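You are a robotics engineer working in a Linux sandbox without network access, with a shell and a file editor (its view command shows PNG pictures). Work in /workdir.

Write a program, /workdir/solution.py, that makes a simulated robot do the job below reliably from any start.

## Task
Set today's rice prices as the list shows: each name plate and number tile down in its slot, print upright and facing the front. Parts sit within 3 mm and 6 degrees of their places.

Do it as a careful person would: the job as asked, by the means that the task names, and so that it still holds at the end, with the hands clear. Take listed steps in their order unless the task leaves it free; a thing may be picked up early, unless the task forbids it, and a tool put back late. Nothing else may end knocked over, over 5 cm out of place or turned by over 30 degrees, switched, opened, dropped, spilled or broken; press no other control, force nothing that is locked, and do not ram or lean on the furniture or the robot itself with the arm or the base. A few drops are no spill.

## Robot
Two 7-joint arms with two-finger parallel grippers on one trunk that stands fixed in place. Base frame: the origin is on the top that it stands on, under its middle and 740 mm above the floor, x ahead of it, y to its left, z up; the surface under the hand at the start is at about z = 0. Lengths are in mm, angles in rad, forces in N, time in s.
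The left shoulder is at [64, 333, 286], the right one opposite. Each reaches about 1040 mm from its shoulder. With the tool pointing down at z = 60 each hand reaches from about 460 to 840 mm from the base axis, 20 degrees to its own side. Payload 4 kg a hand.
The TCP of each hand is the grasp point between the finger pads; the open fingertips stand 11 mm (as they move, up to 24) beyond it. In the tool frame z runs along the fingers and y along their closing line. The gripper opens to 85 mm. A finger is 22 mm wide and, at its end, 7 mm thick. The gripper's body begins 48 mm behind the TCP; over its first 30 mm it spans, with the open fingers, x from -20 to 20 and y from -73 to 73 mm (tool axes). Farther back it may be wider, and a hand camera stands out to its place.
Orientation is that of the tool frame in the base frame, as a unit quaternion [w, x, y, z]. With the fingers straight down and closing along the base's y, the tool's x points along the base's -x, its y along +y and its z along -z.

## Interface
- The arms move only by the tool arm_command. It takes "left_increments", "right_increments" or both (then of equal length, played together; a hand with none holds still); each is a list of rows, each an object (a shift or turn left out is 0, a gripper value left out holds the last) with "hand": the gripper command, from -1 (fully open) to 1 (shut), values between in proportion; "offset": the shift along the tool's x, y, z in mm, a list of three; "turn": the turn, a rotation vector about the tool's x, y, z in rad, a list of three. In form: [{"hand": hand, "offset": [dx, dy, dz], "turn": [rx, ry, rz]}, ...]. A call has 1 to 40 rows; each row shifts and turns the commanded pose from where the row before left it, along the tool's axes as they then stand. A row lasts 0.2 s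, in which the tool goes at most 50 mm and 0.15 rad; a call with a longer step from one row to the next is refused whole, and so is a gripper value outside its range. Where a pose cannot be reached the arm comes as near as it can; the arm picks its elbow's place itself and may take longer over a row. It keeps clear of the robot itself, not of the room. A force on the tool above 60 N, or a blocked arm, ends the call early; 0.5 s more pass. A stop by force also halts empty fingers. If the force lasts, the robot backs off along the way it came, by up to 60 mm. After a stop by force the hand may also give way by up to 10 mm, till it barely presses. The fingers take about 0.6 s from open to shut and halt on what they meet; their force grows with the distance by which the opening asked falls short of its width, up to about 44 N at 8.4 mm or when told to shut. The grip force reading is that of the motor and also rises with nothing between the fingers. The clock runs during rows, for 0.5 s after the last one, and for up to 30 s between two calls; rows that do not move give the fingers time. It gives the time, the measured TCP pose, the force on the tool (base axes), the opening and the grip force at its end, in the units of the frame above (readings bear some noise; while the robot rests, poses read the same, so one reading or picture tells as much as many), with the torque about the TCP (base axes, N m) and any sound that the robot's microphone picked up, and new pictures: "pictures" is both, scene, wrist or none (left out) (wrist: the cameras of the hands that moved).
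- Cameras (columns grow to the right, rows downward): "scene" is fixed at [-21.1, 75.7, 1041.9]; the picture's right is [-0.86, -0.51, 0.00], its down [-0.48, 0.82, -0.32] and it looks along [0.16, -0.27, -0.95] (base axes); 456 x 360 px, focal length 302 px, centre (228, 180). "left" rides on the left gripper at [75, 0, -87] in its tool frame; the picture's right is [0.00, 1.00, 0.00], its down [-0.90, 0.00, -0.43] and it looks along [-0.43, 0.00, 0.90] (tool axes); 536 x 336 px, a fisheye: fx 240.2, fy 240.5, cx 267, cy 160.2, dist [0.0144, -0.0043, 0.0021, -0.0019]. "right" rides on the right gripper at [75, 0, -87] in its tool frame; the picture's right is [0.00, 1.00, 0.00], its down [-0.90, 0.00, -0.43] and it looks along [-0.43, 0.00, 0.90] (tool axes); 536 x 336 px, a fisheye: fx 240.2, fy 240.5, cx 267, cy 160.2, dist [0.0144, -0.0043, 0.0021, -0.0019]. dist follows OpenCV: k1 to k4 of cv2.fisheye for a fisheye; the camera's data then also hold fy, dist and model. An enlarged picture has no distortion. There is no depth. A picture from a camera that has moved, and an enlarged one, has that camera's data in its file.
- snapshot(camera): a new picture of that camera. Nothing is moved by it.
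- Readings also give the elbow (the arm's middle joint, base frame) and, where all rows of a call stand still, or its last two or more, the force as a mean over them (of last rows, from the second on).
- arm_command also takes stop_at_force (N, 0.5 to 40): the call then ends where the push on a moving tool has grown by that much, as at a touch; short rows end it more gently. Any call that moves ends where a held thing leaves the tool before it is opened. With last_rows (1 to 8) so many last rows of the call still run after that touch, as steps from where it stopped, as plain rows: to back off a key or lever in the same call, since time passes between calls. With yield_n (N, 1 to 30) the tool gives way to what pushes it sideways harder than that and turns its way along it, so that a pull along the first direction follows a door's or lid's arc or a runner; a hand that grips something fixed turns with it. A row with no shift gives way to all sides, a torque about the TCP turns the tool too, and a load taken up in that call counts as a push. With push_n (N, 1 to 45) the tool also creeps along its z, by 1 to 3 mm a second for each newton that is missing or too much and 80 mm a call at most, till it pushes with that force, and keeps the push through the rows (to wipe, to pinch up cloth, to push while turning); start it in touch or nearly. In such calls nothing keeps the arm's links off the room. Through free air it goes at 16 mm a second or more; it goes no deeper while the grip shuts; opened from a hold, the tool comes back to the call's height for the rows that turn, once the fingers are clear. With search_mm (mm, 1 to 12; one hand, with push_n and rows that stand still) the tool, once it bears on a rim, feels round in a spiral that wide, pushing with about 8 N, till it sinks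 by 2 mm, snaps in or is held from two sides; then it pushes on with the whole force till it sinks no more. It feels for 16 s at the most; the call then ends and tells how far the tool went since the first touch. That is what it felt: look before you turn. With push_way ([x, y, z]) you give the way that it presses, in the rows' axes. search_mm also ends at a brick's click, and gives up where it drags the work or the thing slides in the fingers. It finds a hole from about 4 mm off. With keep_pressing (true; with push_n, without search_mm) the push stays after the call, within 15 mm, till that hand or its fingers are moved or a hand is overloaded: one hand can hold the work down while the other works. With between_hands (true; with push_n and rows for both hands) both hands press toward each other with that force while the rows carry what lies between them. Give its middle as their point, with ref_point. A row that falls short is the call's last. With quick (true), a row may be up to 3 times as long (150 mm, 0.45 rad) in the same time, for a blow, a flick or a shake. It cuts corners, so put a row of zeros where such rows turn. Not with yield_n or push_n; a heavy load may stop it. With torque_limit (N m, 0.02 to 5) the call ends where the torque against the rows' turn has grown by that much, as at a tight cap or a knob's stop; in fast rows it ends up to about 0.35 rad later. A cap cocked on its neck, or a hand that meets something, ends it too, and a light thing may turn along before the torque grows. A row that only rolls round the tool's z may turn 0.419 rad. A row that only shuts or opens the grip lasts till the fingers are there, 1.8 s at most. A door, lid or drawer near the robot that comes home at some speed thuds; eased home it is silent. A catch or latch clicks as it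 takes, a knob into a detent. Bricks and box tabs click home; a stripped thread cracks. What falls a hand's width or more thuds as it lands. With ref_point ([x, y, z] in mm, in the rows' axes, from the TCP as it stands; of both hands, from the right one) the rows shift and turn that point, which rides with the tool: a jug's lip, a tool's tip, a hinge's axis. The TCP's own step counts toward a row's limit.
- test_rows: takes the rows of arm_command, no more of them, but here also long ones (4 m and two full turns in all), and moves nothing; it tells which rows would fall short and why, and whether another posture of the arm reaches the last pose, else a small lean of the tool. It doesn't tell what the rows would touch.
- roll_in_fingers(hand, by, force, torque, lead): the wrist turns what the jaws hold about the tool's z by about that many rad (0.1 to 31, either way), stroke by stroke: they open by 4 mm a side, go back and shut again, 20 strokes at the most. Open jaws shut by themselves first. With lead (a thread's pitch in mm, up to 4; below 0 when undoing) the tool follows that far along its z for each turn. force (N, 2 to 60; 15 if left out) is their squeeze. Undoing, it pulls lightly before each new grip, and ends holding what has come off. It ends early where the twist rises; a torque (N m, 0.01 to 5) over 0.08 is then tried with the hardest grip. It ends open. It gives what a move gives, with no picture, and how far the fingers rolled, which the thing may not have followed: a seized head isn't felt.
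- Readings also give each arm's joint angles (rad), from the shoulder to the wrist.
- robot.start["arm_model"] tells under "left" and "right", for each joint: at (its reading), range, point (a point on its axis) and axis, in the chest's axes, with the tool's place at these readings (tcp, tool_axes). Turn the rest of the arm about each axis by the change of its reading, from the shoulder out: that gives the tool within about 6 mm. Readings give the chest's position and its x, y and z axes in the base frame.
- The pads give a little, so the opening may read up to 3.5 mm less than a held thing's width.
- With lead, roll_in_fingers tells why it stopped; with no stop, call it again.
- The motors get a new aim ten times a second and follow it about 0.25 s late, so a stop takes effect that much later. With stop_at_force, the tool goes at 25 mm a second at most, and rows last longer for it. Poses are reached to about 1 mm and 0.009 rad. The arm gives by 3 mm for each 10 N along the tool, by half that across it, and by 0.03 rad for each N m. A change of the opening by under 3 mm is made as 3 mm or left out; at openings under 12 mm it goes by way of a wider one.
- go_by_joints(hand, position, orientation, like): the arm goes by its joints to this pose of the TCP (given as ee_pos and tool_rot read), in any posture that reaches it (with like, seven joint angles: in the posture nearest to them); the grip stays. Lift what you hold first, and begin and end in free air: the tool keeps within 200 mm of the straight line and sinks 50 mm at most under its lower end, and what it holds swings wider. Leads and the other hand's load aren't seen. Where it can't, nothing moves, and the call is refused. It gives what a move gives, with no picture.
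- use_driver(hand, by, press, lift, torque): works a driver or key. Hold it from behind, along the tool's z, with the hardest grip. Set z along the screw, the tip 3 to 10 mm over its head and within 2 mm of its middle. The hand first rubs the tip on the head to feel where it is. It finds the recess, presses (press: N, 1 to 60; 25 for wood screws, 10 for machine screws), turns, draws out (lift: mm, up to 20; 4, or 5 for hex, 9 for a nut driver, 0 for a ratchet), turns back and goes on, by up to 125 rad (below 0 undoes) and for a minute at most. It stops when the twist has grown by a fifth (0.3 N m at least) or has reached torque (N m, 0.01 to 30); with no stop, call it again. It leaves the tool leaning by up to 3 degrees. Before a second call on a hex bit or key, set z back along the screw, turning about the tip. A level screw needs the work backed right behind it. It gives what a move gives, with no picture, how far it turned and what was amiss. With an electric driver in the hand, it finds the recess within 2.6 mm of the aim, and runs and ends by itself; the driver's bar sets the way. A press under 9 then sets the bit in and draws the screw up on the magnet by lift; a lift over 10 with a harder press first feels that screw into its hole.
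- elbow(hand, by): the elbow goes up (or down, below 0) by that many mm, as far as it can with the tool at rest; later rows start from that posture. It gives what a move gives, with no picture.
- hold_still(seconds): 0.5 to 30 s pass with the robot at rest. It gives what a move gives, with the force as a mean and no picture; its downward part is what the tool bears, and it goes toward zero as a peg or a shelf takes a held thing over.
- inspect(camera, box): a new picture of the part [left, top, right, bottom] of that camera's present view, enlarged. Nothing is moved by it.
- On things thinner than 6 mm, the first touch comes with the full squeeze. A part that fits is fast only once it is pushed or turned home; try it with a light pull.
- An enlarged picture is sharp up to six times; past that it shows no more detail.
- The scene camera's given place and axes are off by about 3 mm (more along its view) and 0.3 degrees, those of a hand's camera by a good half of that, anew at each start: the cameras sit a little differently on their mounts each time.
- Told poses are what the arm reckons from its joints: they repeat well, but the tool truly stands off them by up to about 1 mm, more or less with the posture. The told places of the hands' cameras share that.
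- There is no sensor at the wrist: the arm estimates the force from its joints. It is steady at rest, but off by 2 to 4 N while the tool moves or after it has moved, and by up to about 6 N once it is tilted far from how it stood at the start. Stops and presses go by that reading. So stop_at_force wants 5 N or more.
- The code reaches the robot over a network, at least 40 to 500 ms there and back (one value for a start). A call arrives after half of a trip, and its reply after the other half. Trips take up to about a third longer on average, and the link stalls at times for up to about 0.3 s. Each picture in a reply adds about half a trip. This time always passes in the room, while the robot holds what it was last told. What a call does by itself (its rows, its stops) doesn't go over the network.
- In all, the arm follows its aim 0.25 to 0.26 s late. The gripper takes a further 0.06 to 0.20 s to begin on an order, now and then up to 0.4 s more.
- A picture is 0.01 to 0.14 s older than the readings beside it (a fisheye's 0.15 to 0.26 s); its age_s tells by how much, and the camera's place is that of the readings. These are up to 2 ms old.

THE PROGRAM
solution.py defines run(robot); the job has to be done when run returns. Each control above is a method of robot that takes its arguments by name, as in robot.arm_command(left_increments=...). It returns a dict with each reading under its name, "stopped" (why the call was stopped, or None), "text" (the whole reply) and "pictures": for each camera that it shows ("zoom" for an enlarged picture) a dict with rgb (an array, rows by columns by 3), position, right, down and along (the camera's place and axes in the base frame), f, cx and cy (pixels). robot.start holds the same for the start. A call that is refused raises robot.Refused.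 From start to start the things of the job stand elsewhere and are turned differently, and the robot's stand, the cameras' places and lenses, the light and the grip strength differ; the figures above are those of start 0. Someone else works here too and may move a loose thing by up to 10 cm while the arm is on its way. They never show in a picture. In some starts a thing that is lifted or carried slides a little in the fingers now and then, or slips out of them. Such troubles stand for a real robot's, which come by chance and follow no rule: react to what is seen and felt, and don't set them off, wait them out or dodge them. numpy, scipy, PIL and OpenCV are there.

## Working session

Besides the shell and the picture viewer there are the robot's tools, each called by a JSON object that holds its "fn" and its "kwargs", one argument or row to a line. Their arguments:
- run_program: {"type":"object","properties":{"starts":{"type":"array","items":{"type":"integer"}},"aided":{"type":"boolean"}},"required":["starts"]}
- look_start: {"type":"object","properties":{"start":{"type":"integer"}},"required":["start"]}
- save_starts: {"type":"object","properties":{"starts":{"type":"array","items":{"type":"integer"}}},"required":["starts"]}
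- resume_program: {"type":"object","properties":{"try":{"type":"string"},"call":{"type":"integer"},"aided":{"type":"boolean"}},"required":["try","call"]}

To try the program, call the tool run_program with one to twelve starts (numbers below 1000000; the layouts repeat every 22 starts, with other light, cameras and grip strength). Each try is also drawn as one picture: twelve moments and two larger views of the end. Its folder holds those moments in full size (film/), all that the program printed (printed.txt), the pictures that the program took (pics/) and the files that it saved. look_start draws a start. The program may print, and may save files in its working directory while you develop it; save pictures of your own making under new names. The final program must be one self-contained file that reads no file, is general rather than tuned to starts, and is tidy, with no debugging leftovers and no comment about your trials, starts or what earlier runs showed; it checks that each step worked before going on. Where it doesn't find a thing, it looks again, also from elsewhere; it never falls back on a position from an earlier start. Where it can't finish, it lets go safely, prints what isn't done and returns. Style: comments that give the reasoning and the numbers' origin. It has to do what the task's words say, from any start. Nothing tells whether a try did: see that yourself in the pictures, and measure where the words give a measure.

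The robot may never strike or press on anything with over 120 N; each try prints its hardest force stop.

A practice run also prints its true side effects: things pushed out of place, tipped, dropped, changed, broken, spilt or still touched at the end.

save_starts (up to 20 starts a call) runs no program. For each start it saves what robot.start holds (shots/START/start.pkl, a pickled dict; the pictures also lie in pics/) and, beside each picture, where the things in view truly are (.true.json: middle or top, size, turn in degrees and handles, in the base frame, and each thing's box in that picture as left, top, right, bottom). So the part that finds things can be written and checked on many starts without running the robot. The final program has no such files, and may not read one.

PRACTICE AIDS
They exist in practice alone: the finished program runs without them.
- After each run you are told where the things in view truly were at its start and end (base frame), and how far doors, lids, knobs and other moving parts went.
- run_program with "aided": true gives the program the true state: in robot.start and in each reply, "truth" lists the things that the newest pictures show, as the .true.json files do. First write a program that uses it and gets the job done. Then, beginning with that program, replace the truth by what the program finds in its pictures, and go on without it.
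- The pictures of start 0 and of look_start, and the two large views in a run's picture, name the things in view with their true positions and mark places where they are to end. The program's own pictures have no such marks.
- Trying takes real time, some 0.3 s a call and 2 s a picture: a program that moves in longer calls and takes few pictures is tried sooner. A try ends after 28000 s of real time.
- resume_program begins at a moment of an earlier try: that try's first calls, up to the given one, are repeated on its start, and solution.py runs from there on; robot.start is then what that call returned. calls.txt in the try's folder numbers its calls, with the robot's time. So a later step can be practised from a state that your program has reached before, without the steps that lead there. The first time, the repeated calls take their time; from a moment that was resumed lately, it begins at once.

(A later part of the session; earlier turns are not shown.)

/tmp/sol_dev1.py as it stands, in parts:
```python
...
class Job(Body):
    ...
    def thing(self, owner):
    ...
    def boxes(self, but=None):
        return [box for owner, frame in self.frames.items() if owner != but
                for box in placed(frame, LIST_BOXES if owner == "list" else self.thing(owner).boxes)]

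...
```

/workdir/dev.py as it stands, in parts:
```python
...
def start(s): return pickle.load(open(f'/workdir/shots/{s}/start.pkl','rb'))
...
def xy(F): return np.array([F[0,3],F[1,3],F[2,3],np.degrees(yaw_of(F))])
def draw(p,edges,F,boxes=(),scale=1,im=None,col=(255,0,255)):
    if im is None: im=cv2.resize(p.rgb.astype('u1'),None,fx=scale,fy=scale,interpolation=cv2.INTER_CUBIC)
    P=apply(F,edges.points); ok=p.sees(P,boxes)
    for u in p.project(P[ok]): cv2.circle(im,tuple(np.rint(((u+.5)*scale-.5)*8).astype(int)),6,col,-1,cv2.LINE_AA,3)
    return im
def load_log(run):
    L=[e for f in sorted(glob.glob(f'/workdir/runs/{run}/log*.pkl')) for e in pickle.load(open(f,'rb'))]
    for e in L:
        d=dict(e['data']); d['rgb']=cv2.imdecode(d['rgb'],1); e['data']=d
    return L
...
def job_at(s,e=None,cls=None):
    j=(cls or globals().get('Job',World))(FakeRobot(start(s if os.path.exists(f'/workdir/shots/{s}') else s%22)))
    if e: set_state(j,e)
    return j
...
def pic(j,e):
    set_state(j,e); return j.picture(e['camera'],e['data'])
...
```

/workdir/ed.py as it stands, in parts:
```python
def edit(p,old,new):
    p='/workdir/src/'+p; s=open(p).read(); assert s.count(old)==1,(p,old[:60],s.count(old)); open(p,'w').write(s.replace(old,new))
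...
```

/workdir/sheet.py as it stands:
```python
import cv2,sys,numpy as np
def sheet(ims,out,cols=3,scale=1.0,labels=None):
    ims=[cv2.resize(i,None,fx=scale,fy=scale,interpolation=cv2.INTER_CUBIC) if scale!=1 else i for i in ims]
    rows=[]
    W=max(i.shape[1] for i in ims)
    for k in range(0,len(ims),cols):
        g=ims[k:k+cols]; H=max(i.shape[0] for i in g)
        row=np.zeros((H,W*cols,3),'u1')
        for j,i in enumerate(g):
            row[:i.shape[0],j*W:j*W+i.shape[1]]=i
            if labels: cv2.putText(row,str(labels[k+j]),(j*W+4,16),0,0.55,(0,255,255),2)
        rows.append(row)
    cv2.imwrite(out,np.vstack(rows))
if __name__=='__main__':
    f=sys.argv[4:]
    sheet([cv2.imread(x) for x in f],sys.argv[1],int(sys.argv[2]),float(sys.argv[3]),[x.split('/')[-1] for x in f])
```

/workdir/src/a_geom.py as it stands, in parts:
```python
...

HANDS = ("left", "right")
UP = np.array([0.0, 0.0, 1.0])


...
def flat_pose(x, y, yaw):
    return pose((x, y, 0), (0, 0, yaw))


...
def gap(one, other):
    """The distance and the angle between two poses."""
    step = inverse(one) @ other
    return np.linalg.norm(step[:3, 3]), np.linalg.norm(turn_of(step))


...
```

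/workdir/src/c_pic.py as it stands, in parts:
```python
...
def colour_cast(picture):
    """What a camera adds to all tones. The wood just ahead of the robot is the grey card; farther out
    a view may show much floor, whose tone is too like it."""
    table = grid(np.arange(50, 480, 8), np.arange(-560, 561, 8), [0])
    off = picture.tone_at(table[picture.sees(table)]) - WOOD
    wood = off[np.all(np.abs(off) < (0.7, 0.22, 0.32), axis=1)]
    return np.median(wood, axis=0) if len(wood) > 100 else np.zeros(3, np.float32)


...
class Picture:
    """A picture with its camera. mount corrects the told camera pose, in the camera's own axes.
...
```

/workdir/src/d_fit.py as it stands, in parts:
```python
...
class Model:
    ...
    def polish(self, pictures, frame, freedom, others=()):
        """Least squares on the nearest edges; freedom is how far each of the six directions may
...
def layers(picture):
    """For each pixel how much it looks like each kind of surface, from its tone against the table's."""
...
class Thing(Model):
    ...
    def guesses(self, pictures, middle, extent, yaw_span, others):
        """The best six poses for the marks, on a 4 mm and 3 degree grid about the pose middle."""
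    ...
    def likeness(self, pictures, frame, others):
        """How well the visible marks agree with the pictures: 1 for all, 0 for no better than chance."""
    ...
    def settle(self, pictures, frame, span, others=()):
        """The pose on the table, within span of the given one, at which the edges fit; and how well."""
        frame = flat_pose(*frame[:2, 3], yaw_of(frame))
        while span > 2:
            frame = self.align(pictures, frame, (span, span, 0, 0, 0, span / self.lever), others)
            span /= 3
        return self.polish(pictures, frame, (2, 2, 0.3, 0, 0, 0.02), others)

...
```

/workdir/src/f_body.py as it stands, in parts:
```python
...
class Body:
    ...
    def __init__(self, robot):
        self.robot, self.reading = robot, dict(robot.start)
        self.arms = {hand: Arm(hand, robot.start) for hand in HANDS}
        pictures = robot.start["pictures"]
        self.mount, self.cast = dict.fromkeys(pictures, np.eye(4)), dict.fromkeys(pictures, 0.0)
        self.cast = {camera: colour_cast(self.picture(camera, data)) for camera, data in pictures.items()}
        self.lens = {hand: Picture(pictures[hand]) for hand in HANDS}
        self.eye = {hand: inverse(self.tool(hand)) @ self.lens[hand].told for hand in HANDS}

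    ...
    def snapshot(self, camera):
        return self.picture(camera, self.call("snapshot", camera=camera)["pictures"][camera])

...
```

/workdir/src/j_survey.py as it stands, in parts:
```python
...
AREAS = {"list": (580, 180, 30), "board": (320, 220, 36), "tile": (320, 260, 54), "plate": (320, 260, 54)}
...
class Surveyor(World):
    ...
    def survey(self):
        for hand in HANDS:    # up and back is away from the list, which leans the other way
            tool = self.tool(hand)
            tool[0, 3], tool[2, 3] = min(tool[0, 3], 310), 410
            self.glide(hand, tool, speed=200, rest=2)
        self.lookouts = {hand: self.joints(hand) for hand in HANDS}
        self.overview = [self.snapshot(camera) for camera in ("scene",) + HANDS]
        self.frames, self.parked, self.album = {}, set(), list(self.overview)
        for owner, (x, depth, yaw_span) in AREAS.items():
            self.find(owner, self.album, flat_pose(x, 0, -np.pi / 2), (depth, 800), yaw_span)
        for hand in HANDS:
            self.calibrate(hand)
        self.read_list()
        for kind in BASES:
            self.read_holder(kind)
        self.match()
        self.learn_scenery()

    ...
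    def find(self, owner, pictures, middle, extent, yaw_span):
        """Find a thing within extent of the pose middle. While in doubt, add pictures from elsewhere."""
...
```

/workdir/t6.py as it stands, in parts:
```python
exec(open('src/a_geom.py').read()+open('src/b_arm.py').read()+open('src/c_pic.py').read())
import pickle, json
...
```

View /workdir/view/a.png

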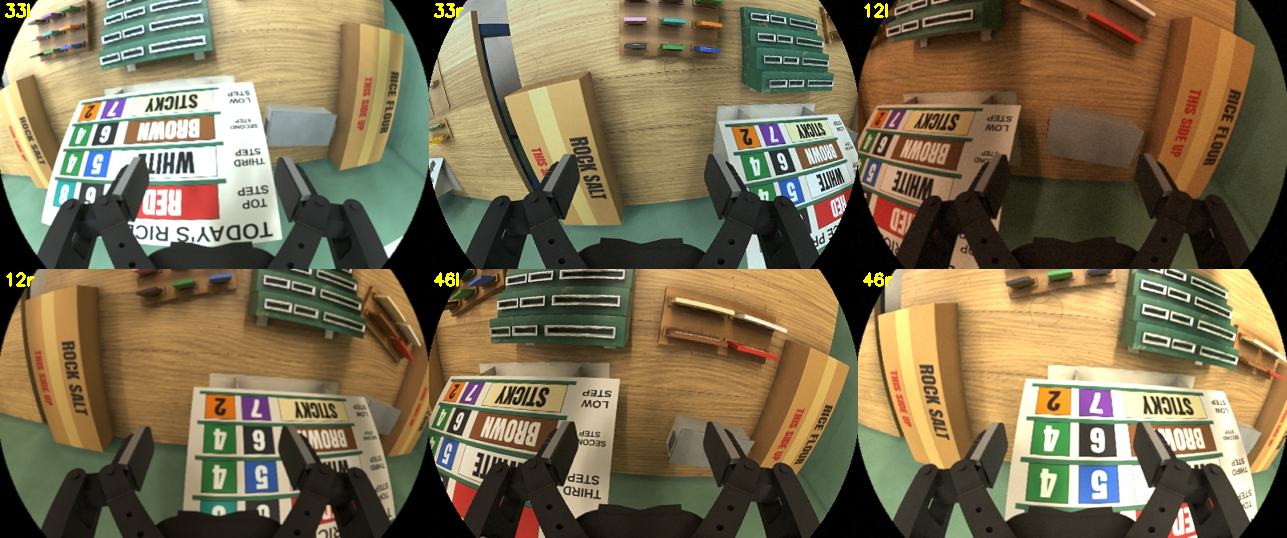

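```bash
cd /workdir && python3 - <<'E'
from ed import *
edit('c_pic.py','''    wood = off[np.all(np.abs(off) < (0.7, 0.22, 0.32), axis=1)]
    return np.median(wood, axis=0) if len(wood) > 100 else np.zeros(3, np.float32)
''','''    cast = np.zeros(3, np.float32)
    for _ in range(3):
        wood = off[np.all(np.abs(off - cast) < (0.7, 0.22, 0.32), axis=1)]
        cast = np.median(wood, axis=0) if len(wood) > 100 else cast
    return picture.cast + cast
''')
edit('f_body.py','''        self.mount, self.cast = dict.fromkeys(pictures, np.eye(4)), dict.fromkeys(pictures, 0.0)
        self.cast = {camera: colour_cast(self.picture(camera, data)) for camera, data in pictures.items()}
''','''        self.mount, self.cast = dict.fromkeys(CAMERAS, np.eye(4)), dict.fromkeys(CAMERAS, 0.0)
''')
edit('f_body.py','''        pictures = robot.start["pictures"]
''','')
edit('f_body.py','Picture(pictures[hand]) for','Picture(robot.start["pictures"][hand]) for')
edit('a_geom.py','HANDS = ("left", "right")\n','HANDS = ("left", "right")\nCAMERAS = ("scene",) + HANDS\n')
edit('j_survey.py','''        self.overview = [self.snapshot(camera) for camera in ("scene",) + HANDS]
''','''        self.overview = [self.snapshot(camera) for camera in CAMERAS]
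        for camera, picture in zip(CAMERAS, self.overview):
            self.cast[camera] = picture.cast = colour_cast(picture)
''')
edit('j_survey.py','for camera in ("scene",) + HANDS]','for camera in CAMERAS]')
E
cat > t46.py <<'E'
from dev import *
for run in sys.argv[1:]:
    s=int(run.split('start')[1]); L=load_log(run); j=job_at(s); P=[pic(j,e) for e in L[:3]]
    for p in P: p.cast=colour_cast(p)
    print(run,[p.cast for p in P]); known=L[-1]['frames']
    j.frames={}
    for owner,(x,depth,ys) in AREAS.items():
        T=j.thing(owner); F,sure=T.find(P,flat_pose(x,0,-np.pi/2),(depth,800),ys,j.boxes(but=owner)); print('  ',owner,xy(F),np.array(gap(F,known[owner])) if owner in known else '',round(sure,2),np.array([T.likeness([p],F,j.boxes(but=owner)) for p in P]),np.array([T.polish([p],F,(.1,.1,.1,0,0,0),j.boxes(but=owner))[1] for p in P])); j.frames[owner]=F
E
OMP_NUM_THREADS=1 python3 t46.py 016_start22 016_start23 016_start17 016_start18 016_start19 016_start24 016_start25 016_start26 016_start27 016_start28 016_start29 016_start30 015_start12 015_start15 015_start16 014_start10 014_start11 014_start2
```

```text
016_start22 [array([-0.09,  0.01,  0.02], dtype=float32), array([-0.02,  0.01, -0.02], dtype=float32), array([-0.04,  0.01, -0.01], dtype=float32)]
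   list [ 587.59 -213.68    0.02  -83.8 ]  0.85 [0.63 0.84 0.82] [0.9  0.92 0.88]
   board [ 316.8  -138.81   -0.16  -87.13]  0.33 [0.67 0.18 0.29] [0.31 0.33 0.24]
   tile [ 220.06 -407.86   -0.31 -100.86]  0.61 [0.4  0.4  0.85] [0.56 0.8  0.63]
   plate [173.55 122.33   0.01 -79.9 ]  0.57 [0.33 0.62 0.44] [0.55 0.73 0.68]
016_start23 [array([ 0.17,  0.  , -0.04], dtype=float32), array([ 0.04, -0.04, -0.03], dtype=float32), array([ 0.01,  0.02, -0.01], dtype=float32)]
   list [ 637.79 -235.89   -0.06  -87.15]  0.82 [0.2  0.71 0.91] [0.8  0.9  0.88]
   board [ 331.95 -219.14   -0.15  -86.19]  0.32 [0.88 0.41 0.33] [0.17 0.21 0.26]
   tile [ 431.95 -502.03   -0.62  -88.26]  0.52 [0.14 0.61 0.63] [0.53 0.62 0.66]
   plate [212.6   88.24  -0.22 -78.52]  0.61 [0.38 0.68 0.65] [0.43 0.67 0.75]
016_start17 [array([-0.03,  0.02, -0.03], dtype=float32), array([ 0.17, -0.02, -0.03], dtype=float32), array([0.16, 0.01, 0.  ], dtype=float32)]
   list [ 537.83 -260.9     0.22  -87.67] [0. 0.] 0.86 [0.66 0.93 0.91] [0.89 0.91 0.9 ]
   board [ 259.6  -166.83   -0.22  -91.01] [4.17 0.  ] 0.58 [0.36 0.8  0.94] [0.28 0.64 0.54]
   tile [ 309.72 -475.42   -0.03  -88.23] [5.13 0.01] 0.69 [0.52 0.63 0.78] [0.69 0.8  0.71]
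   plate [165.49 117.51  -0.33 -66.43] [3.23 0.01] 0.67 [0.6  0.6  0.63] [0.72 0.76 0.73]
016_start18 [array([-0.18, -0.  , -0.05], dtype=float32), array([ 0.02, -0.03, -0.04], dtype=float32), array([-0.12, -0.01, -0.03], dtype=float32)]
   list [ 598.77 -329.19    0.3   -96.03] [0. 0.] 0.7 [0.63 0.63 0.67] [0.8  0.78 0.69]
   board [ 291.25 -274.48   -0.21  -89.32] [0.61 0.  ] 0.45 [0.3  0.84 0.93] [0.11 0.47 0.27]
   tile [ 256.69 -547.81    0.25  -98.59] [4.55 0.  ] 0.62 [0.59 0.56 0.61] [0.71 0.79 0.46]
   plate [221.42  34.38  -0.43 -74.16] [0.44 0.01] 0.57 [0.34 0.61 0.68] [0.41 0.75 0.65]
016_start19 [array([-0.04, -0.06, -0.08], dtype=float32), array([ 0.05, -0.06, -0.08], dtype=float32), array([-0.02, -0.04, -0.07], dtype=float32)]
   list [ 569.54 -341.34   -0.49  -96.65] [0. 0.] 0.88 [0.31 0.9  0.94] [0.85 0.91 0.92]
   board [ 252.07 -300.38   -0.12  -91.99] [1.72 0.  ] 0.7 [0.35 0.69 0.95] [0.58 0.58 0.78]
   tile [ 305.56 -553.92   -0.23  -82.02] [0.92 0.01] 0.69 [0.61 0.57 0.69] [0.75 0.78 0.75]
   plate [ 144.52  -25.86    0.1  -100.56] [2.63 0.  ] 0.66 [0.6  0.88 0.65] [0.66 0.54 0.75]
016_start24 [array([-0.03,  0.03, -0.01], dtype=float32), array([-0.13,  0.04, -0.02], dtype=float32), array([-0.01,  0.01, -0.02], dtype=float32)]
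   list [518.57 167.03   1.19 -94.34] [0. 0.] 0.75 [0.66 0.61 0.84] [0.82 0.79 0.83]
   board [279.08 272.45   0.59 -95.85] [3.31 0.  ] 0.56 [0.46 0.85 0.95] [0.2  0.47 0.61]
   tile [185.65  14.38   0.97 -81.19] [1.99 0.01] 0.64 [0.59 0.53 0.73] [0.68 0.62 0.69]
   plate [350.61 571.04   0.28 -97.63] [2.2 0. ] 0.56 [0.33 0.55 0.56] [0.55 0.59 0.74]
016_start25 [array([-0.2 , -0.  , -0.06], dtype=float32), array([-0.16, -0.01, -0.08], dtype=float32), array([-0.29,  0.03, -0.03], dtype=float32)]
   list [ 556.98 -285.12   -0.16  -85.82] [3.36 0.01] 0.79 [0.67 0.62 0.83] [0.91 0.86 0.87]
   board [ 254.52 -226.13    0.1   -88.21] [2.83 0.  ] 0.57 [0.88 0.58 0.96] [0.38 0.46 0.41]
   tile [ 269.17 -501.46    0.17  -73.35] [2.92 0.  ] 0.63 [0.63 0.58 0.64] [0.68 0.65 0.59]
   plate [225.    65.74  -0.22 -83.44] [2.1  0.02] 0.58 [0.64 0.57 0.46] [0.53 0.64 0.62]
016_start26 [array([-0.01, -0.01, -0.04], dtype=float32), array([ 0.11, -0.04, -0.01], dtype=float32), array([ 0.06, -0.03, -0.02], dtype=float32)]
   list [ 549.22 -247.22   -0.36  -92.38] [0.06 0.  ] 0.87 [0.71 0.93 0.92] [0.82 0.92 0.91]
   board [ 274.37 -207.51   -0.38  -85.88] [3.77 0.  ] 0.61 [0.78 0.86 0.87] [0.33 0.43 0.61]
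   tile [ 294.22 -518.74   -0.01 -110.98] [3.02 0.  ] 0.67 [0.57 0.47 0.74] [0.69 0.79 0.73]
   plate [ 179.47   98.07   -0.24 -105.78] [4.51 0.03] 0.58 [0.62 0.47 0.55] [0.51 0.56 0.75]
016_start27 [array([0.02, 0.  , 0.  ], dtype=float32), array([ 0.07, -0.  , -0.01], dtype=float32), array([-0.07, -0.03, -0.01], dtype=float32)]
   list [ 558.85 -332.     -0.51  -85.94] [0. 0.] 0.87 [0.78 0.81 0.97] [0.91 0.89 0.88]
   board [ 275.54 -270.97   -0.27  -94.18] [1.13 0.  ] 0.61 [0.73 0.81 0.91] [0.5  0.46 0.4 ]
   tile [ 305.19 -547.74   -0.57 -107.02] [1.19 0.01] 0.67 [0.63 0.53 0.68] [0.78 0.71 0.66]
   plate [227.56  28.24  -0.32 -64.29] [1.79 0.  ] 0.68 [0.72 0.67 0.68] [0.63 0.7  0.7 ]
016_start28 [array([ 0.01, -0.03, -0.05], dtype=float32), array([ 0.12, -0.02, -0.02], dtype=float32), array([ 0.06,  0.01, -0.  ], dtype=float32)]
   list [ 569.55 -375.41   -0.87  -99.05] [0. 0.] 0.78 [0.51 0.9  0.97] [0.64 0.9  0.89]
   board [ 268.4  -282.02   -0.49  -90.03] [1.69 0.  ] 0.51 [0.17 0.67 0.96] [0.16 0.58 0.61]
   tile [ 301.43 -587.6    -0.41  -72.84] [1.35 0.  ] 0.5 [-0.08  0.62  0.66] [0.42 0.77 0.71]
   plate [ 182.28    3.78   -0.08 -115.  ] [1.13 0.  ] 0.51 [0.22 0.55 0.61] [0.38 0.61 0.79]
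016_start29 [array([-0.07, -0.01,  0.01], dtype=float32), array([-0.16, -0.02, -0.02], dtype=float32), array([-0.03, -0.02, -0.02], dtype=float32)]
   list [ 573.35 -217.6    -0.47  -84.46] [0. 0.] 0.78 [0.58 0.83 0.78] [0.88 0.88 0.88]
   board [ 296.1  -148.53    0.55  -83.46] [2.37 0.  ] 0.53 [0.93 0.89 0.85] [0.21 0.53 0.25]
   tile [ 311.04 -435.35   -0.05 -118.94] [3.98 0.  ] 0.7 [0.67 0.55 0.84] [0.67 0.78 0.61]
   plate [212.51 140.84   0.49 -79.53] [4.42 0.  ] 0.62 [0.65 0.62 0.58] [0.76 0.54 0.6 ]
016_start30 [array([-0.12,  0.02, -0.04], dtype=float32), array([-0.05,  0.02, -0.04], dtype=float32), array([-0.13, -0.02, -0.05], dtype=float32)]
   list [ 583.37 -138.44    0.15  -84.08] [0. 0.] 0.88 [0.81 0.92 0.64] [0.91 0.93 0.88]
   board [ 315.06 -118.53    0.    -85.58] [2.82 0.  ] 0.57 [0.34 0.85 0.92] [0.33 0.67 0.41]
   tile [ 234.88 -401.75    0.58  -98.72] [2.7 0. ] 0.69 [0.7  0.39 0.83] [0.67 0.84 0.7 ]
   plate [ 186.84  152.83    0.25 -100.81] [1.7 0. ] 0.55 [0.54 0.44 0.5 ] [0.61 0.62 0.61]
015_start12 [array([-0.1, -0. ,  0. ], dtype=float32), array([-0.43,  0.17,  0.09], dtype=float32), array([-0.09,  0.01,  0.02], dtype=float32)]
   list [548.41 196.46   0.21 -93.54] [0. 0.] 0.82 [0.67 0.81 0.88] [0.87 0.85 0.87]
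   board [221.75 236.56   0.43 -94.57] [1.27 0.  ] 0.55 [0.37 0.8  0.88] [0.36 0.38 0.57]
   tile [192.85 -32.07   0.5  -81.79] [2.81 0.  ] 0.64 [0.65 0.6  0.75] [0.67 0.55 0.66]
   plate [ 277.45  530.55   -0.12 -115.94] [15.66  0.04] 0.5 [0.05 0.53 0.43] [0.19 0.58 0.64]
015_start15 [array([-0.12,  0.  , -0.03], dtype=float32), array([-0.06, -0.03, -0.05], dtype=float32), array([-0.14,  0.02, -0.01], dtype=float32)]
   list [ 523.22 -270.37    0.05  -95.47] [0. 0.] 0.83 [0.78 0.9  0.42] [0.91 0.89 0.79]
   board [ 270.02 -234.63   -0.05  -93.09] [3.59 0.  ] 0.49 [0.45 0.88 0.88] [0.48 0.43 0.09]
   tile [ 269.74 -533.76    0.36 -121.22] [2.01 0.01] 0.62 [0.6  0.6  0.77] [0.65 0.66 0.42]
   plate [ 164.59   29.36    0.07 -108.59] [1.91 0.02] 0.59 [0.67 0.53 0.68] [0.63 0.55 0.5 ]
015_start16 [array([-0.08, -0.01, -0.02], dtype=float32), array([ 0.05,  0.01, -0.  ], dtype=float32), array([-0.04,  0.04,  0.04], dtype=float32)]
   list [ 582.55 -251.78   -0.4   -96.56] [0. 0.] 0.85 [0.71 0.86 0.89] [0.89 0.91 0.9 ]
   board [ 292.04 -203.75   -0.2   -86.37] [3.37 0.  ] 0.63 [0.53 0.9  0.9 ] [0.49 0.43 0.61]
   tile [ 323.31 -474.51   -0.13  -97.58] [3. 0.] 0.61 [0.52 0.61 0.7 ] [0.5  0.67 0.61]
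   plate [186.75  64.66  -0.28 -63.51] [2.93 0.01] 0.67 [0.69 0.65 0.36] [0.68 0.68 0.82]
014_start10 [array([-0.04,  0.01, -0.02], dtype=float32), array([-0.09, -0.  , -0.04], dtype=float32), array([-0.05, -0.  , -0.05], dtype=float32)]
   list [ 539.38 -351.03   -0.2   -81.24] [0. 0.] 0.7 [0.06 0.79 0.96] [0.71 0.86 0.9 ]
   board [ 273.49 -204.91   -0.02  -93.54] [15.06  0.  ] 0.31 [0.96 0.2  0.23] [0.54 0.16 0.18]
   tile [ 267.18 -469.35    0.05  -79.53] [1.45 0.  ] 0.64 [0.28 0.63 0.79] [0.45 0.65 0.65]
   plate [ 245.98  115.29    0.61 -101.8 ] [4.23 0.  ] 0.65 [0.68 0.58 0.59] [0.76 0.69 0.72]
014_start11 [array([-0.04, -0.03, -0.05], dtype=float32), array([ 0.03, -0.01,  0.  ], dtype=float32), array([-0.09, -0.01,  0.02], dtype=float32)]
   list [ 574.63 -181.87    0.52  -85.32] [0. 0.] 0.85 [0.63 0.88 0.69] [0.89 0.93 0.83]
   board [ 321.86 -198.81    0.22  -83.17] [3.51 0.01] 0.54 [0.36 0.88 0.86] [0.29 0.72 0.18]
   tile [ 303.82 -498.72    0.09  -90.71] [4.73 0.  ] 0.56 [0.56 0.37 0.43] [0.75 0.86 0.41]
   plate [174.79  80.69   0.11 -68.87] [2.71 0.01] 0.58 [0.39 0.62 0.64] [0.6  0.73 0.54]
014_start2 [array([0.03, 0.01, 0.01], dtype=float32), array([-0.06, -0.02, -0.02], dtype=float32), array([-0.18,  0.08,  0.03], dtype=float32)]
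   list [518.99 164.49  -0.97 -93.32] [0. 0.] 0.7 [0.19 0.86 0.91] [0.61 0.89 0.83]
   board [277.54 274.28   0.11 -96.1 ] [2.06 0.  ] 0.59 [0.86 0.78 0.91] [0.34 0.56 0.35]
   tile [181.31  16.09   0.69 -82.42] [3.77 0.01] 0.69 [0.78 0.67 0.77] [0.66 0.72 0.58]
   plate [350.22 570.56  -0.21 -97.63] [2.96 0.  ] 0.58 [0.13 0.56 0.51] [0.61 0.6  0.65]
```

```bash
cd /workdir && grep -n -B12 -A45 -m1 "holder was not where" runs/016_start19/out.txt | cut -c1-220
```

```text
96-[581s c250 p42]   top 0.05 | true number five tile [-0.   1.3  0.5] tilt 1/0
97-[581s c250 p42] --- take tile from seat 8 right cost 2.5 grip at [ 1. -0. 20.] way [-0.17  0.   -0.98] closing [-0. -1.  0.]
98-[588s c253 p43] measure ('tile', 7) moved [-0.1 -0.6 -0.2] [0. 0. 0.] support 0.80
99-[588s c253 p43]   top 0.01 | true number four tile [-0.4  0.4  0.3] tilt 0/0
100-[592s c254 p43]   feel short 0.9 [ 0.1 -0.4 -0.8] [-0.1 -0.4 -0.4] f [-0.5, 1.2, 0.8] None
101-[596s c256 p43]   feel short 0.5 [ 0.3 -0.4  0. ] [-0.   0.2  0.1] f [0.0, 0.5, 1.9] None
102-[600s c258 p43] put ('board', 8) right
103-[603s c261 p44] measure ('board', 8) moved [ 0.1 -0.3  0.1] [ 0.  0. -0.] support 0.75
104-[608s c263 p44]   feel short 3.1 [-0.2 -0.7 -3. ] [-0.   0.1 -0.1] f [-0.2, 0.1, 3.0] stopped in row 8 (right hand): the force on the tool changed by as much as was asked; the commanded pose now lies on the row's lin
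105-[608s c263 p44]   insert True at [ 0.74 -0.35 -0.02]
106-[612s c266 p45]   top 0.02 | true number four tile [0.9 0.5 0.4] tilt 0/0
107-[612s c266 p45] --- take plate from seat 3 right cost 1.1 grip at [-1.  0. 20.] way [ 0.17  0.   -0.98] closing [0. 1. 0.]
108:[621s c272 p48] TROUBLE plate from seat 3: the plate holder was not where it had been
109-plate from seat 3: the plate holder was not where it had been
110-[621s c272 p48] --- take plate from seat 3 right cost 1.0 grip at [-1.  0. 20.] way [ 0.17  0.   -0.98] closing [0. 1. 0.]
111-[627s c277 p51] TROUBLE plate from seat 3: the plate holder was not where it had been
112-plate from seat 3: the plate holder was not where it had been
113-[627s c277 p51] --- take plate from seat 3 right cost 1.0 grip at [-1.  0. 20.] way [ 0.17  0.   -0.98] closing [0. 1. 0.]
114-[633s c282 p54] TROUBLE plate from seat 3: the plate holder was not where it had been
115-plate from seat 3: the plate holder was not where it had been
116-[633s c282 p54] --- take tile from seat 3 right cost 1.5 grip at [ 1. -0. 20.] way [-0.17  0.   -0.98] closing [-0. -1.  0.]
117-[646s c286 p55] measure ('tile', 2) moved [-1.  -0.1 -0.2] [0.  0.  0.1] support 0.64
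118-[646s c286 p55]   top 0.02 | true number six tile [0.1 0.5 0.5] tilt 0/0
119-[650s c287 p55]   feel short 0.7 [-0.3  0.3  0.5] [ 0.1 -0.4  0.4] f [-0.5, -0.8, 3.4] None
120-[654s c289 p55]   feel short 0.6 [ 0.2 -0.2  0.6] [ 0.  -0.   0.3] f [-0.1, -0.5, 1.9] None
121-[658s c291 p55] put ('board', 10) right
122-[662s c294 p56] measure ('board', 10) moved [ 0.1  0.1 -0. ] [0. 0. 0.] support 0.68
123-[668s c296 p56]   feel short 2.8 [-0.6 -0.2 -2.8] [-0.  -0.1 -0. ] f [-0.7, 0.0, 0.7] stopped in row 8 (right hand): the force on the tool changed by as much as was asked; the commanded pose now lies on the row's lin
124-[668s c296 p56]   insert True at [ 0.19  0.1  -0.18]
125-[671s c299 p57]   top 0.01 | true number six tile [0.2 0.6 0.4] tilt 1/0
126-[671s c299 p57] --- take tile from seat 5 right cost 1.0 grip at [ 1. -0. 20.] way [-0.17  0.   -0.98] closing [-0. -1.  0.]
127-[676s c302 p58] measure ('tile', 4) moved [ 0.7 -0.   0.2] [0. 0. 0.] support 0.75
128-[676s c302 p58]   top 0.01 | true number eight tile [-0.1  1.   0.3] tilt 0/0
129-[680s c303 p58]   feel short 1.0 [-1.  -0.1 -0.4] [-0.2 -0.1  0.2] f [0.1, 1.3, 2.9] None
130-[684s c305 p58]   feel short 0.9 [ 0.4 -0.   0.8] [ 0.1 -0.1 -0.3] f [1.3, 1.0, 1.4] None
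131-[688s c307 p58] put ('board', 11) right
132-[692s c310 p59] measure ('board', 11) moved [0.4 0.1 0.1] [ 0.  0. -0.] support 0.59
133-[698s c313 p59]   feel short 11.7 [ -1.7  -0.4 -11.5] [0.3 0.2 0.2] f [1.0, -0.2, 2.2] stopped in row 8 (right hand): the force on the tool changed by as much as was asked; the commanded pose now lies on the row's li
134-[700s c314 p59]   feel short 2.8 [-0.5 -0.1 -2.7] [-0.3 -0.1 -0.1] f [0.4, 2.5, 2.8] stopped in row 3 (right hand): the force on the tool changed by as much as was asked; the commanded pose now lies on the row's line
135-[700s c314 p59]   insert True at [ 0.13 -0.   -0.24]
136-[704s c317 p60]   top 0.03 | true number eight tile [-0.2  0.4  0.3] tilt 0/0
137-[704s c317 p60] check
138-[715s c322 p61]   fit 0.90 [ 0.2 -0.1 -0.5] [0.2 0.2 0. ] | true sticky rice plate [0.6 0.9 0.7] tilt 0/0
139-[715s c322 p61]   fit 0.83 [ 1.9 -0.3  1.8] [ 0.4 -0.3  0.2] | true number seven tile [-1.1  0.2 -1.6] tilt 0/0
140-[715s c322 p61]   fit 0.77 [ 0.9 -0.7  0.9] [ 0.1 -0.2  0.5] | true number two tile [-0.   0.3 -0.7] tilt 0/0
141-[715s c322 p61]   fit 0.78 [ 1.1 -0.2  0.2] [ 0.2  0.1 -0.2] | true brown rice plate [ 0.2  1.1 -0. ] tilt 0/0
142-[715s c322 p61]   fit 0.43 [-0.1 -0.3  1. ] [0.  0.6 0.5] | true number six tile [ 0.5  0.1 -0.8] tilt 0/1
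143-[715s c322 p61]   fit 0.70 [ 0.8 -0.8  0.9] [0.5 0.5 0.4] | true number four tile [ 0.6  0.5 -0.7] tilt 0/1
144-[715s c322 p61]   fit 0.66 [ 0.4 -0.3 -0.1] [0.5 0.2 0.2] | true white rice plate [0.5 0.2 0.3] tilt 0/1
145-[715s c322 p61]   fit 0.75 [ 0.6 -0.3  0.9] [0.2 0.4 0.5] | true number five tile [ 0.2  1.2 -0.7] tilt 1/0
146-[715s c322 p61]   fit 0.60 [ 0.9 -0.5  0.6] [ 0.3 -0.1  0.3] | true number four tile [ 1.   0.2 -0.5] tilt 0/0
147-[715s c322 p61]   fit 0.61 [ 0.7 -0.4  0.3] [0.4 0.5 0.7] | true number six tile [ 0.7  0.3 -0.2] tilt 1/1
148-[715s c322 p61]   fit 0.49 [ 0.8 -0.7  0.6] [0.6 0.3 0.7] | true number eight tile [ 0.7  0.4 -0.4] tilt 0/1
149-[715s c322 p61] --- take plate from seat 3 right cost 1.1 grip at [-1.  0. 20.] way [ 0.17  0.   -0.98] closing [0. 1. 0.]
150-[732s c329 p64] measure ('plate', 2) moved [-0.3 -1.3  0.1] [0.  0.  1.6] support 0.49
151-[732s c329 p64]   top 0.37 | true red rice plate [-0.9  4.6  0.1] tilt 12/0
152-[732s c329 p64] TROUBLE plate from seat 3: it was not where it had been
153-plate from seat 3: it was not where it had been
```

```bash
cd /workdir && sed -n 153,190p runs/016_start19/out.txt | cut -c1-200; grep -n "TROUBLE\|take plate\|CALL" runs/016_start19/out.txt | cut -c1-200; cat > t49.py <<'E'
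from dev import *
ims=[]
for run in sys.argv[1:]:
    s=int(run.split('start')[1]); L=load_log(run); j=job_at(s); P=[pic(j,e) for e in L[:3]]
    for p in P: p.cast=colour_cast(p)
    j.frames={}
    for owner,(x,depth,ys) in list(AREAS.items())[:2]:
        T=j.thing(owner); F,sure=T.find(P,flat_pose(x,0,-np.pi/2),(depth,800),ys,j.boxes(but=owner)); j.frames[owner]=F
    for g in T.guesses(P,flat_pose(x,0,-np.pi/2),(depth,800),ys,j.boxes(but=owner)):
        G,su=T.settle(P,g,10,j.boxes(but=owner)); print(run,xy(g),round(T.likeness(P,g,j.boxes(but=owner)),2),xy(G),round(su,2),round(T.likeness(P,G,j.boxes(but=owner)),2))
    for p in P:
        ims.append(draw(p,T.edges,F)[...,::-1])
    for p in P:
        ims.append(np.dstack([layers(p)['green']*255]*3).astype('u1'))
sheet([cv2.resize(i,(536,336)) for i in ims],'/workdir/view/a.png',3,0.8,range(len(ims)))
E
OMP_NUM_THREADS=1 python3 t49.py 016_start22 016_start23
```

```text
plate from seat 3: it was not where it had been
[732s c329 p64] SEARCH from [185.35  28.96  47.94]
[793s c349 p70]   best_pose near [183.35  -8.04  60.  ] n 3: 0.61 at [189.31  30.28  47.97] up [0.   0.18 0.98] | true red rice plate [-1.1 -0.9  0.2] tilt 12/10
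[793s c349 p70] LOCATED None against [ 0. 18. 14. 18.] | true red rice plate [1.1 0.9 0.2] tilt 12/10
[793s c349 p70] --- take plate from seat 3 left cost 1.2 grip at [ 0.  0. 20.] way [ 0.  0. -1.] closing [-0. -1.  0.]
[811s c353 p71]   fit 0.79 [1.2 0.2 0.5] [-0.2 -0.6 -0.1] | true red rice plate [-0.   0.7 -0.3] tilt 12/11
[815s c354 p71]   feel short 0.9 [-0.3  0.3  0.7] [-0.4 -0.  -0.1] f [-0.3, 1.2, 1.8] None
[819s c356 p71]   feel short 1.0 [ 0.7 -0.6  0.4] [ 0.2 -0.1 -0.1] f [0.8, 1.3, 0.7] None
[823s c358 p71] put ('board', 9) left
[828s c361 p72] measure ('board', 9) moved [-0.1 -0.7  0.2] [ 0.   0.  -0.4] support 0.74
[836s c365 p72]   feel short 10.9 [ -0.2   0.3 -10.9] [ 0.3  0.4 -0.3] f [0.3, 1.7, 0.4] stopped in row 8 (left hand): the force on the tool changed by as much as was asked; the commanded pose now lie
[837s c366 p72]   feel short 2.2 [ 0.1  0.1 -2.2] [ 0.2 -0.2  0. ] f [0.5, 1.5, 3.9] None
[837s c366 p72]   insert True at [-0.14 -0.1  -0.8 ]
[841s c369 p73]   top 0.02 | true red rice plate [ 1.   0.3 -0. ] tilt 0/0
[841s c369 p73] check
[850s c373 p74]   fit 0.92 [-0.1 -0.5  1.3] [-0.1  0.2 -0.1] | true sticky rice plate [ 1.9  1.6 -0.7] tilt 0/0
[850s c373 p74]   fit 0.77 [-1.4 -0.2  1.8] [-0.   0.7 -0.4] | true number seven tile [ 3.3  0.8 -1.2] tilt 0/1
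[850s c373 p74]   fit 0.78 [ 1.1 -0.1 -0.9] [-0.4  0.1 -0.1] | true number two tile [0.8 0.7 1.5] tilt 0/0
[850s c373 p74]   fit 0.67 [ 0.  -0.6  1.2] [0.3 0.8 0.1] | true brown rice plate [ 2.1  1.7 -0.6] tilt 0/1
[850s c373 p74]   fit 0.52 [-1.  -0.4  0.2] [ 0.3 -0.2 -0.7] | true number six tile [2.1 1.  0.3] tilt 0/0
[850s c373 p74]   fit 0.63 [ 0.1 -0.2 -0.4] [-0.   0.4 -0.2] | true number four tile [2.  0.9 1. ] tilt 0/0
[850s c373 p74]   fit 0.59 [ 0.1 -0.6  0.4] [ 0.8 -0.2 -0.3] | true white rice plate [1.2 0.7 0.1] tilt 0/1
[850s c373 p74]   fit 0.74 [-0.6 -0.1  0.5] [ 0.1 -0.3 -0.4] | true number five tile [1.9 1.8 0.1] tilt 1/0
[850s c373 p74]   fit 0.66 [-0.2 -0.1 -0.1] [ 0.3  0.  -0.1] | true number four tile [2.6 0.9 0.7] tilt 0/0
[850s c373 p74]   fit 0.74 [ 0.8 -0.2 -0.3] [ 1.  -0.  -0.1] | true red rice plate [0.8 0.3 0.8] tilt 0/1
[850s c373 p74]   fit 0.64 [ 0.3 -0.2 -0.5] [ 0.3 -0.2 -0.2] | true number six tile [1.3 0.8 1.1] tilt 1/0
[850s c373 p74]   fit 0.67 [ 0.4 -0.1 -0.7] [ 0.3 -0.1 -0. ] | true number eight tile [1.3 0.9 1.3] tilt 0/0
END undone [] cpu 90 clock 862.7
4:[111s c45 p11] --- take plate from seat 2 left cost 2.0 grip at [ 0.  0. 20.] way [ 0.  0. -1.] closing [0. 1. 0.]
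20:[200s c81 p15]    CALL go_by_joints: it found no way there; nothing moved
21:[204s c83 p15]    CALL go_by_joints: it found no way there; nothing moved
36:[264s c112 p20] --- take plate from seat 4 left cost 0.9 grip at [ 0.  0. 20.] way [ 0.  0. -1.] closing [-0. -1.  0.]
66:[409s c180 p29] --- take plate from seat 1 left cost 2.4 grip at [ 0.  0. 20.] way [ 0.  0. -1.] closing [-0. -1.  0.]
72:[433s c191 p30]    CALL go_by_joints: it slipped out of the fingers
73:[433s c191 p30] TROUBLE plate from seat 1: it slipped out of the fingers
78:[480s c211 p36] --- take plate from seat 1 left cost 7.7 grip at [-37.   0.  20.] way [ 0.17  0.   -0.98] closing [0. 1. 0.]
107:[612s c266 p45] --- take plate from seat 3 right cost 1.1 grip at [-1.  0. 20.] way [ 0.17  0.   -0.98] closing [0. 1. 0.]
108:[621s c272 p48] TROUBLE plate from seat 3: the plate holder was not where it had been
110:[621s c272 p48] --- take plate from seat 3 right cost 1.0 grip at [-1.  0. 20.] way [ 0.17  0.   -0.98] closing [0. 1. 0.]
111:[627s c277 p51] TROUBLE plate from seat 3: the plate holder was not where it had been
113:[627s c277 p51] --- take plate from seat 3 right cost 1.0 grip at [-1.  0. 20.] way [ 0.17  0.   -0.98] closing [0. 1. 0.]
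114:[633s c282 p54] TROUBLE plate from seat 3: the plate holder was not where it had been
149:[715s c322 p61] --- take plate from seat 3 right cost 1.1 grip at [-1.  0. 20.] way [ 0.17  0.   -0.98] closing [0. 1. 0.]
152:[732s c329 p64] TROUBLE plate from seat 3: it was not where it had been
157:[793s c349 p70] --- take plate from seat 3 left cost 1.2 grip at [ 0.  0. 20.] way [ 0.  0. -1.] closing [-0. -1.  0.]
016_start22 [ 308. -136.    0.  -87.] 0.69 [ 316.8  -138.81   -0.16  -87.13] 0.29 0.37
016_start22 [ 308. -152.    0.  -87.] 0.62 [ 316.81 -138.89   -0.16  -87.13] 0.29 0.37
016_start22 [ 308. -120.    0.  -87.] 0.6 [ 306.29 -131.44   -0.04  -87.18] 0.17 0.59
016_start22 [ 312. -172.    0.  -87.] 0.52 [ 308.79 -183.      0.04  -87.16] 0.18 0.41
016_start22 [ 312. -188.    0.  -87.] 0.46 [ 309.35 -193.76   -0.04  -87.14] 0.19 0.39
016_start22 [ 308. -104.    0.  -87.] 0.46 [304.68 -99.26   0.06 -87.2 ] 0.17 0.36
016_start23 [ 324. -216.    0.  -87.] 0.74 [ 331.94 -219.03   -0.15  -86.19] 0.21 0.49
016_start23 [ 328. -232.    0.  -87.] 0.71 [ 331.95 -219.14   -0.15  -86.19] 0.21 0.49
016_start23 [ 324. -200.    0.  -87.] 0.68 [ 331.41 -211.37   -0.02  -86.17] 0.2 0.5
016_start23 [ 328. -248.    0.  -87.] 0.61 [ 333.39 -242.04   -0.03  -86.23] 0.13 0.42
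016_start23 [ 324. -184.    0.  -87.] 0.53 [ 329.17 -176.06   -0.04  -86.52] 0.12 0.25
016_start23 [ 328. -264.    0.  -87.] 0.44 [ 335.62 -274.9    -0.04  -86.2 ] 0.13 0.22
```

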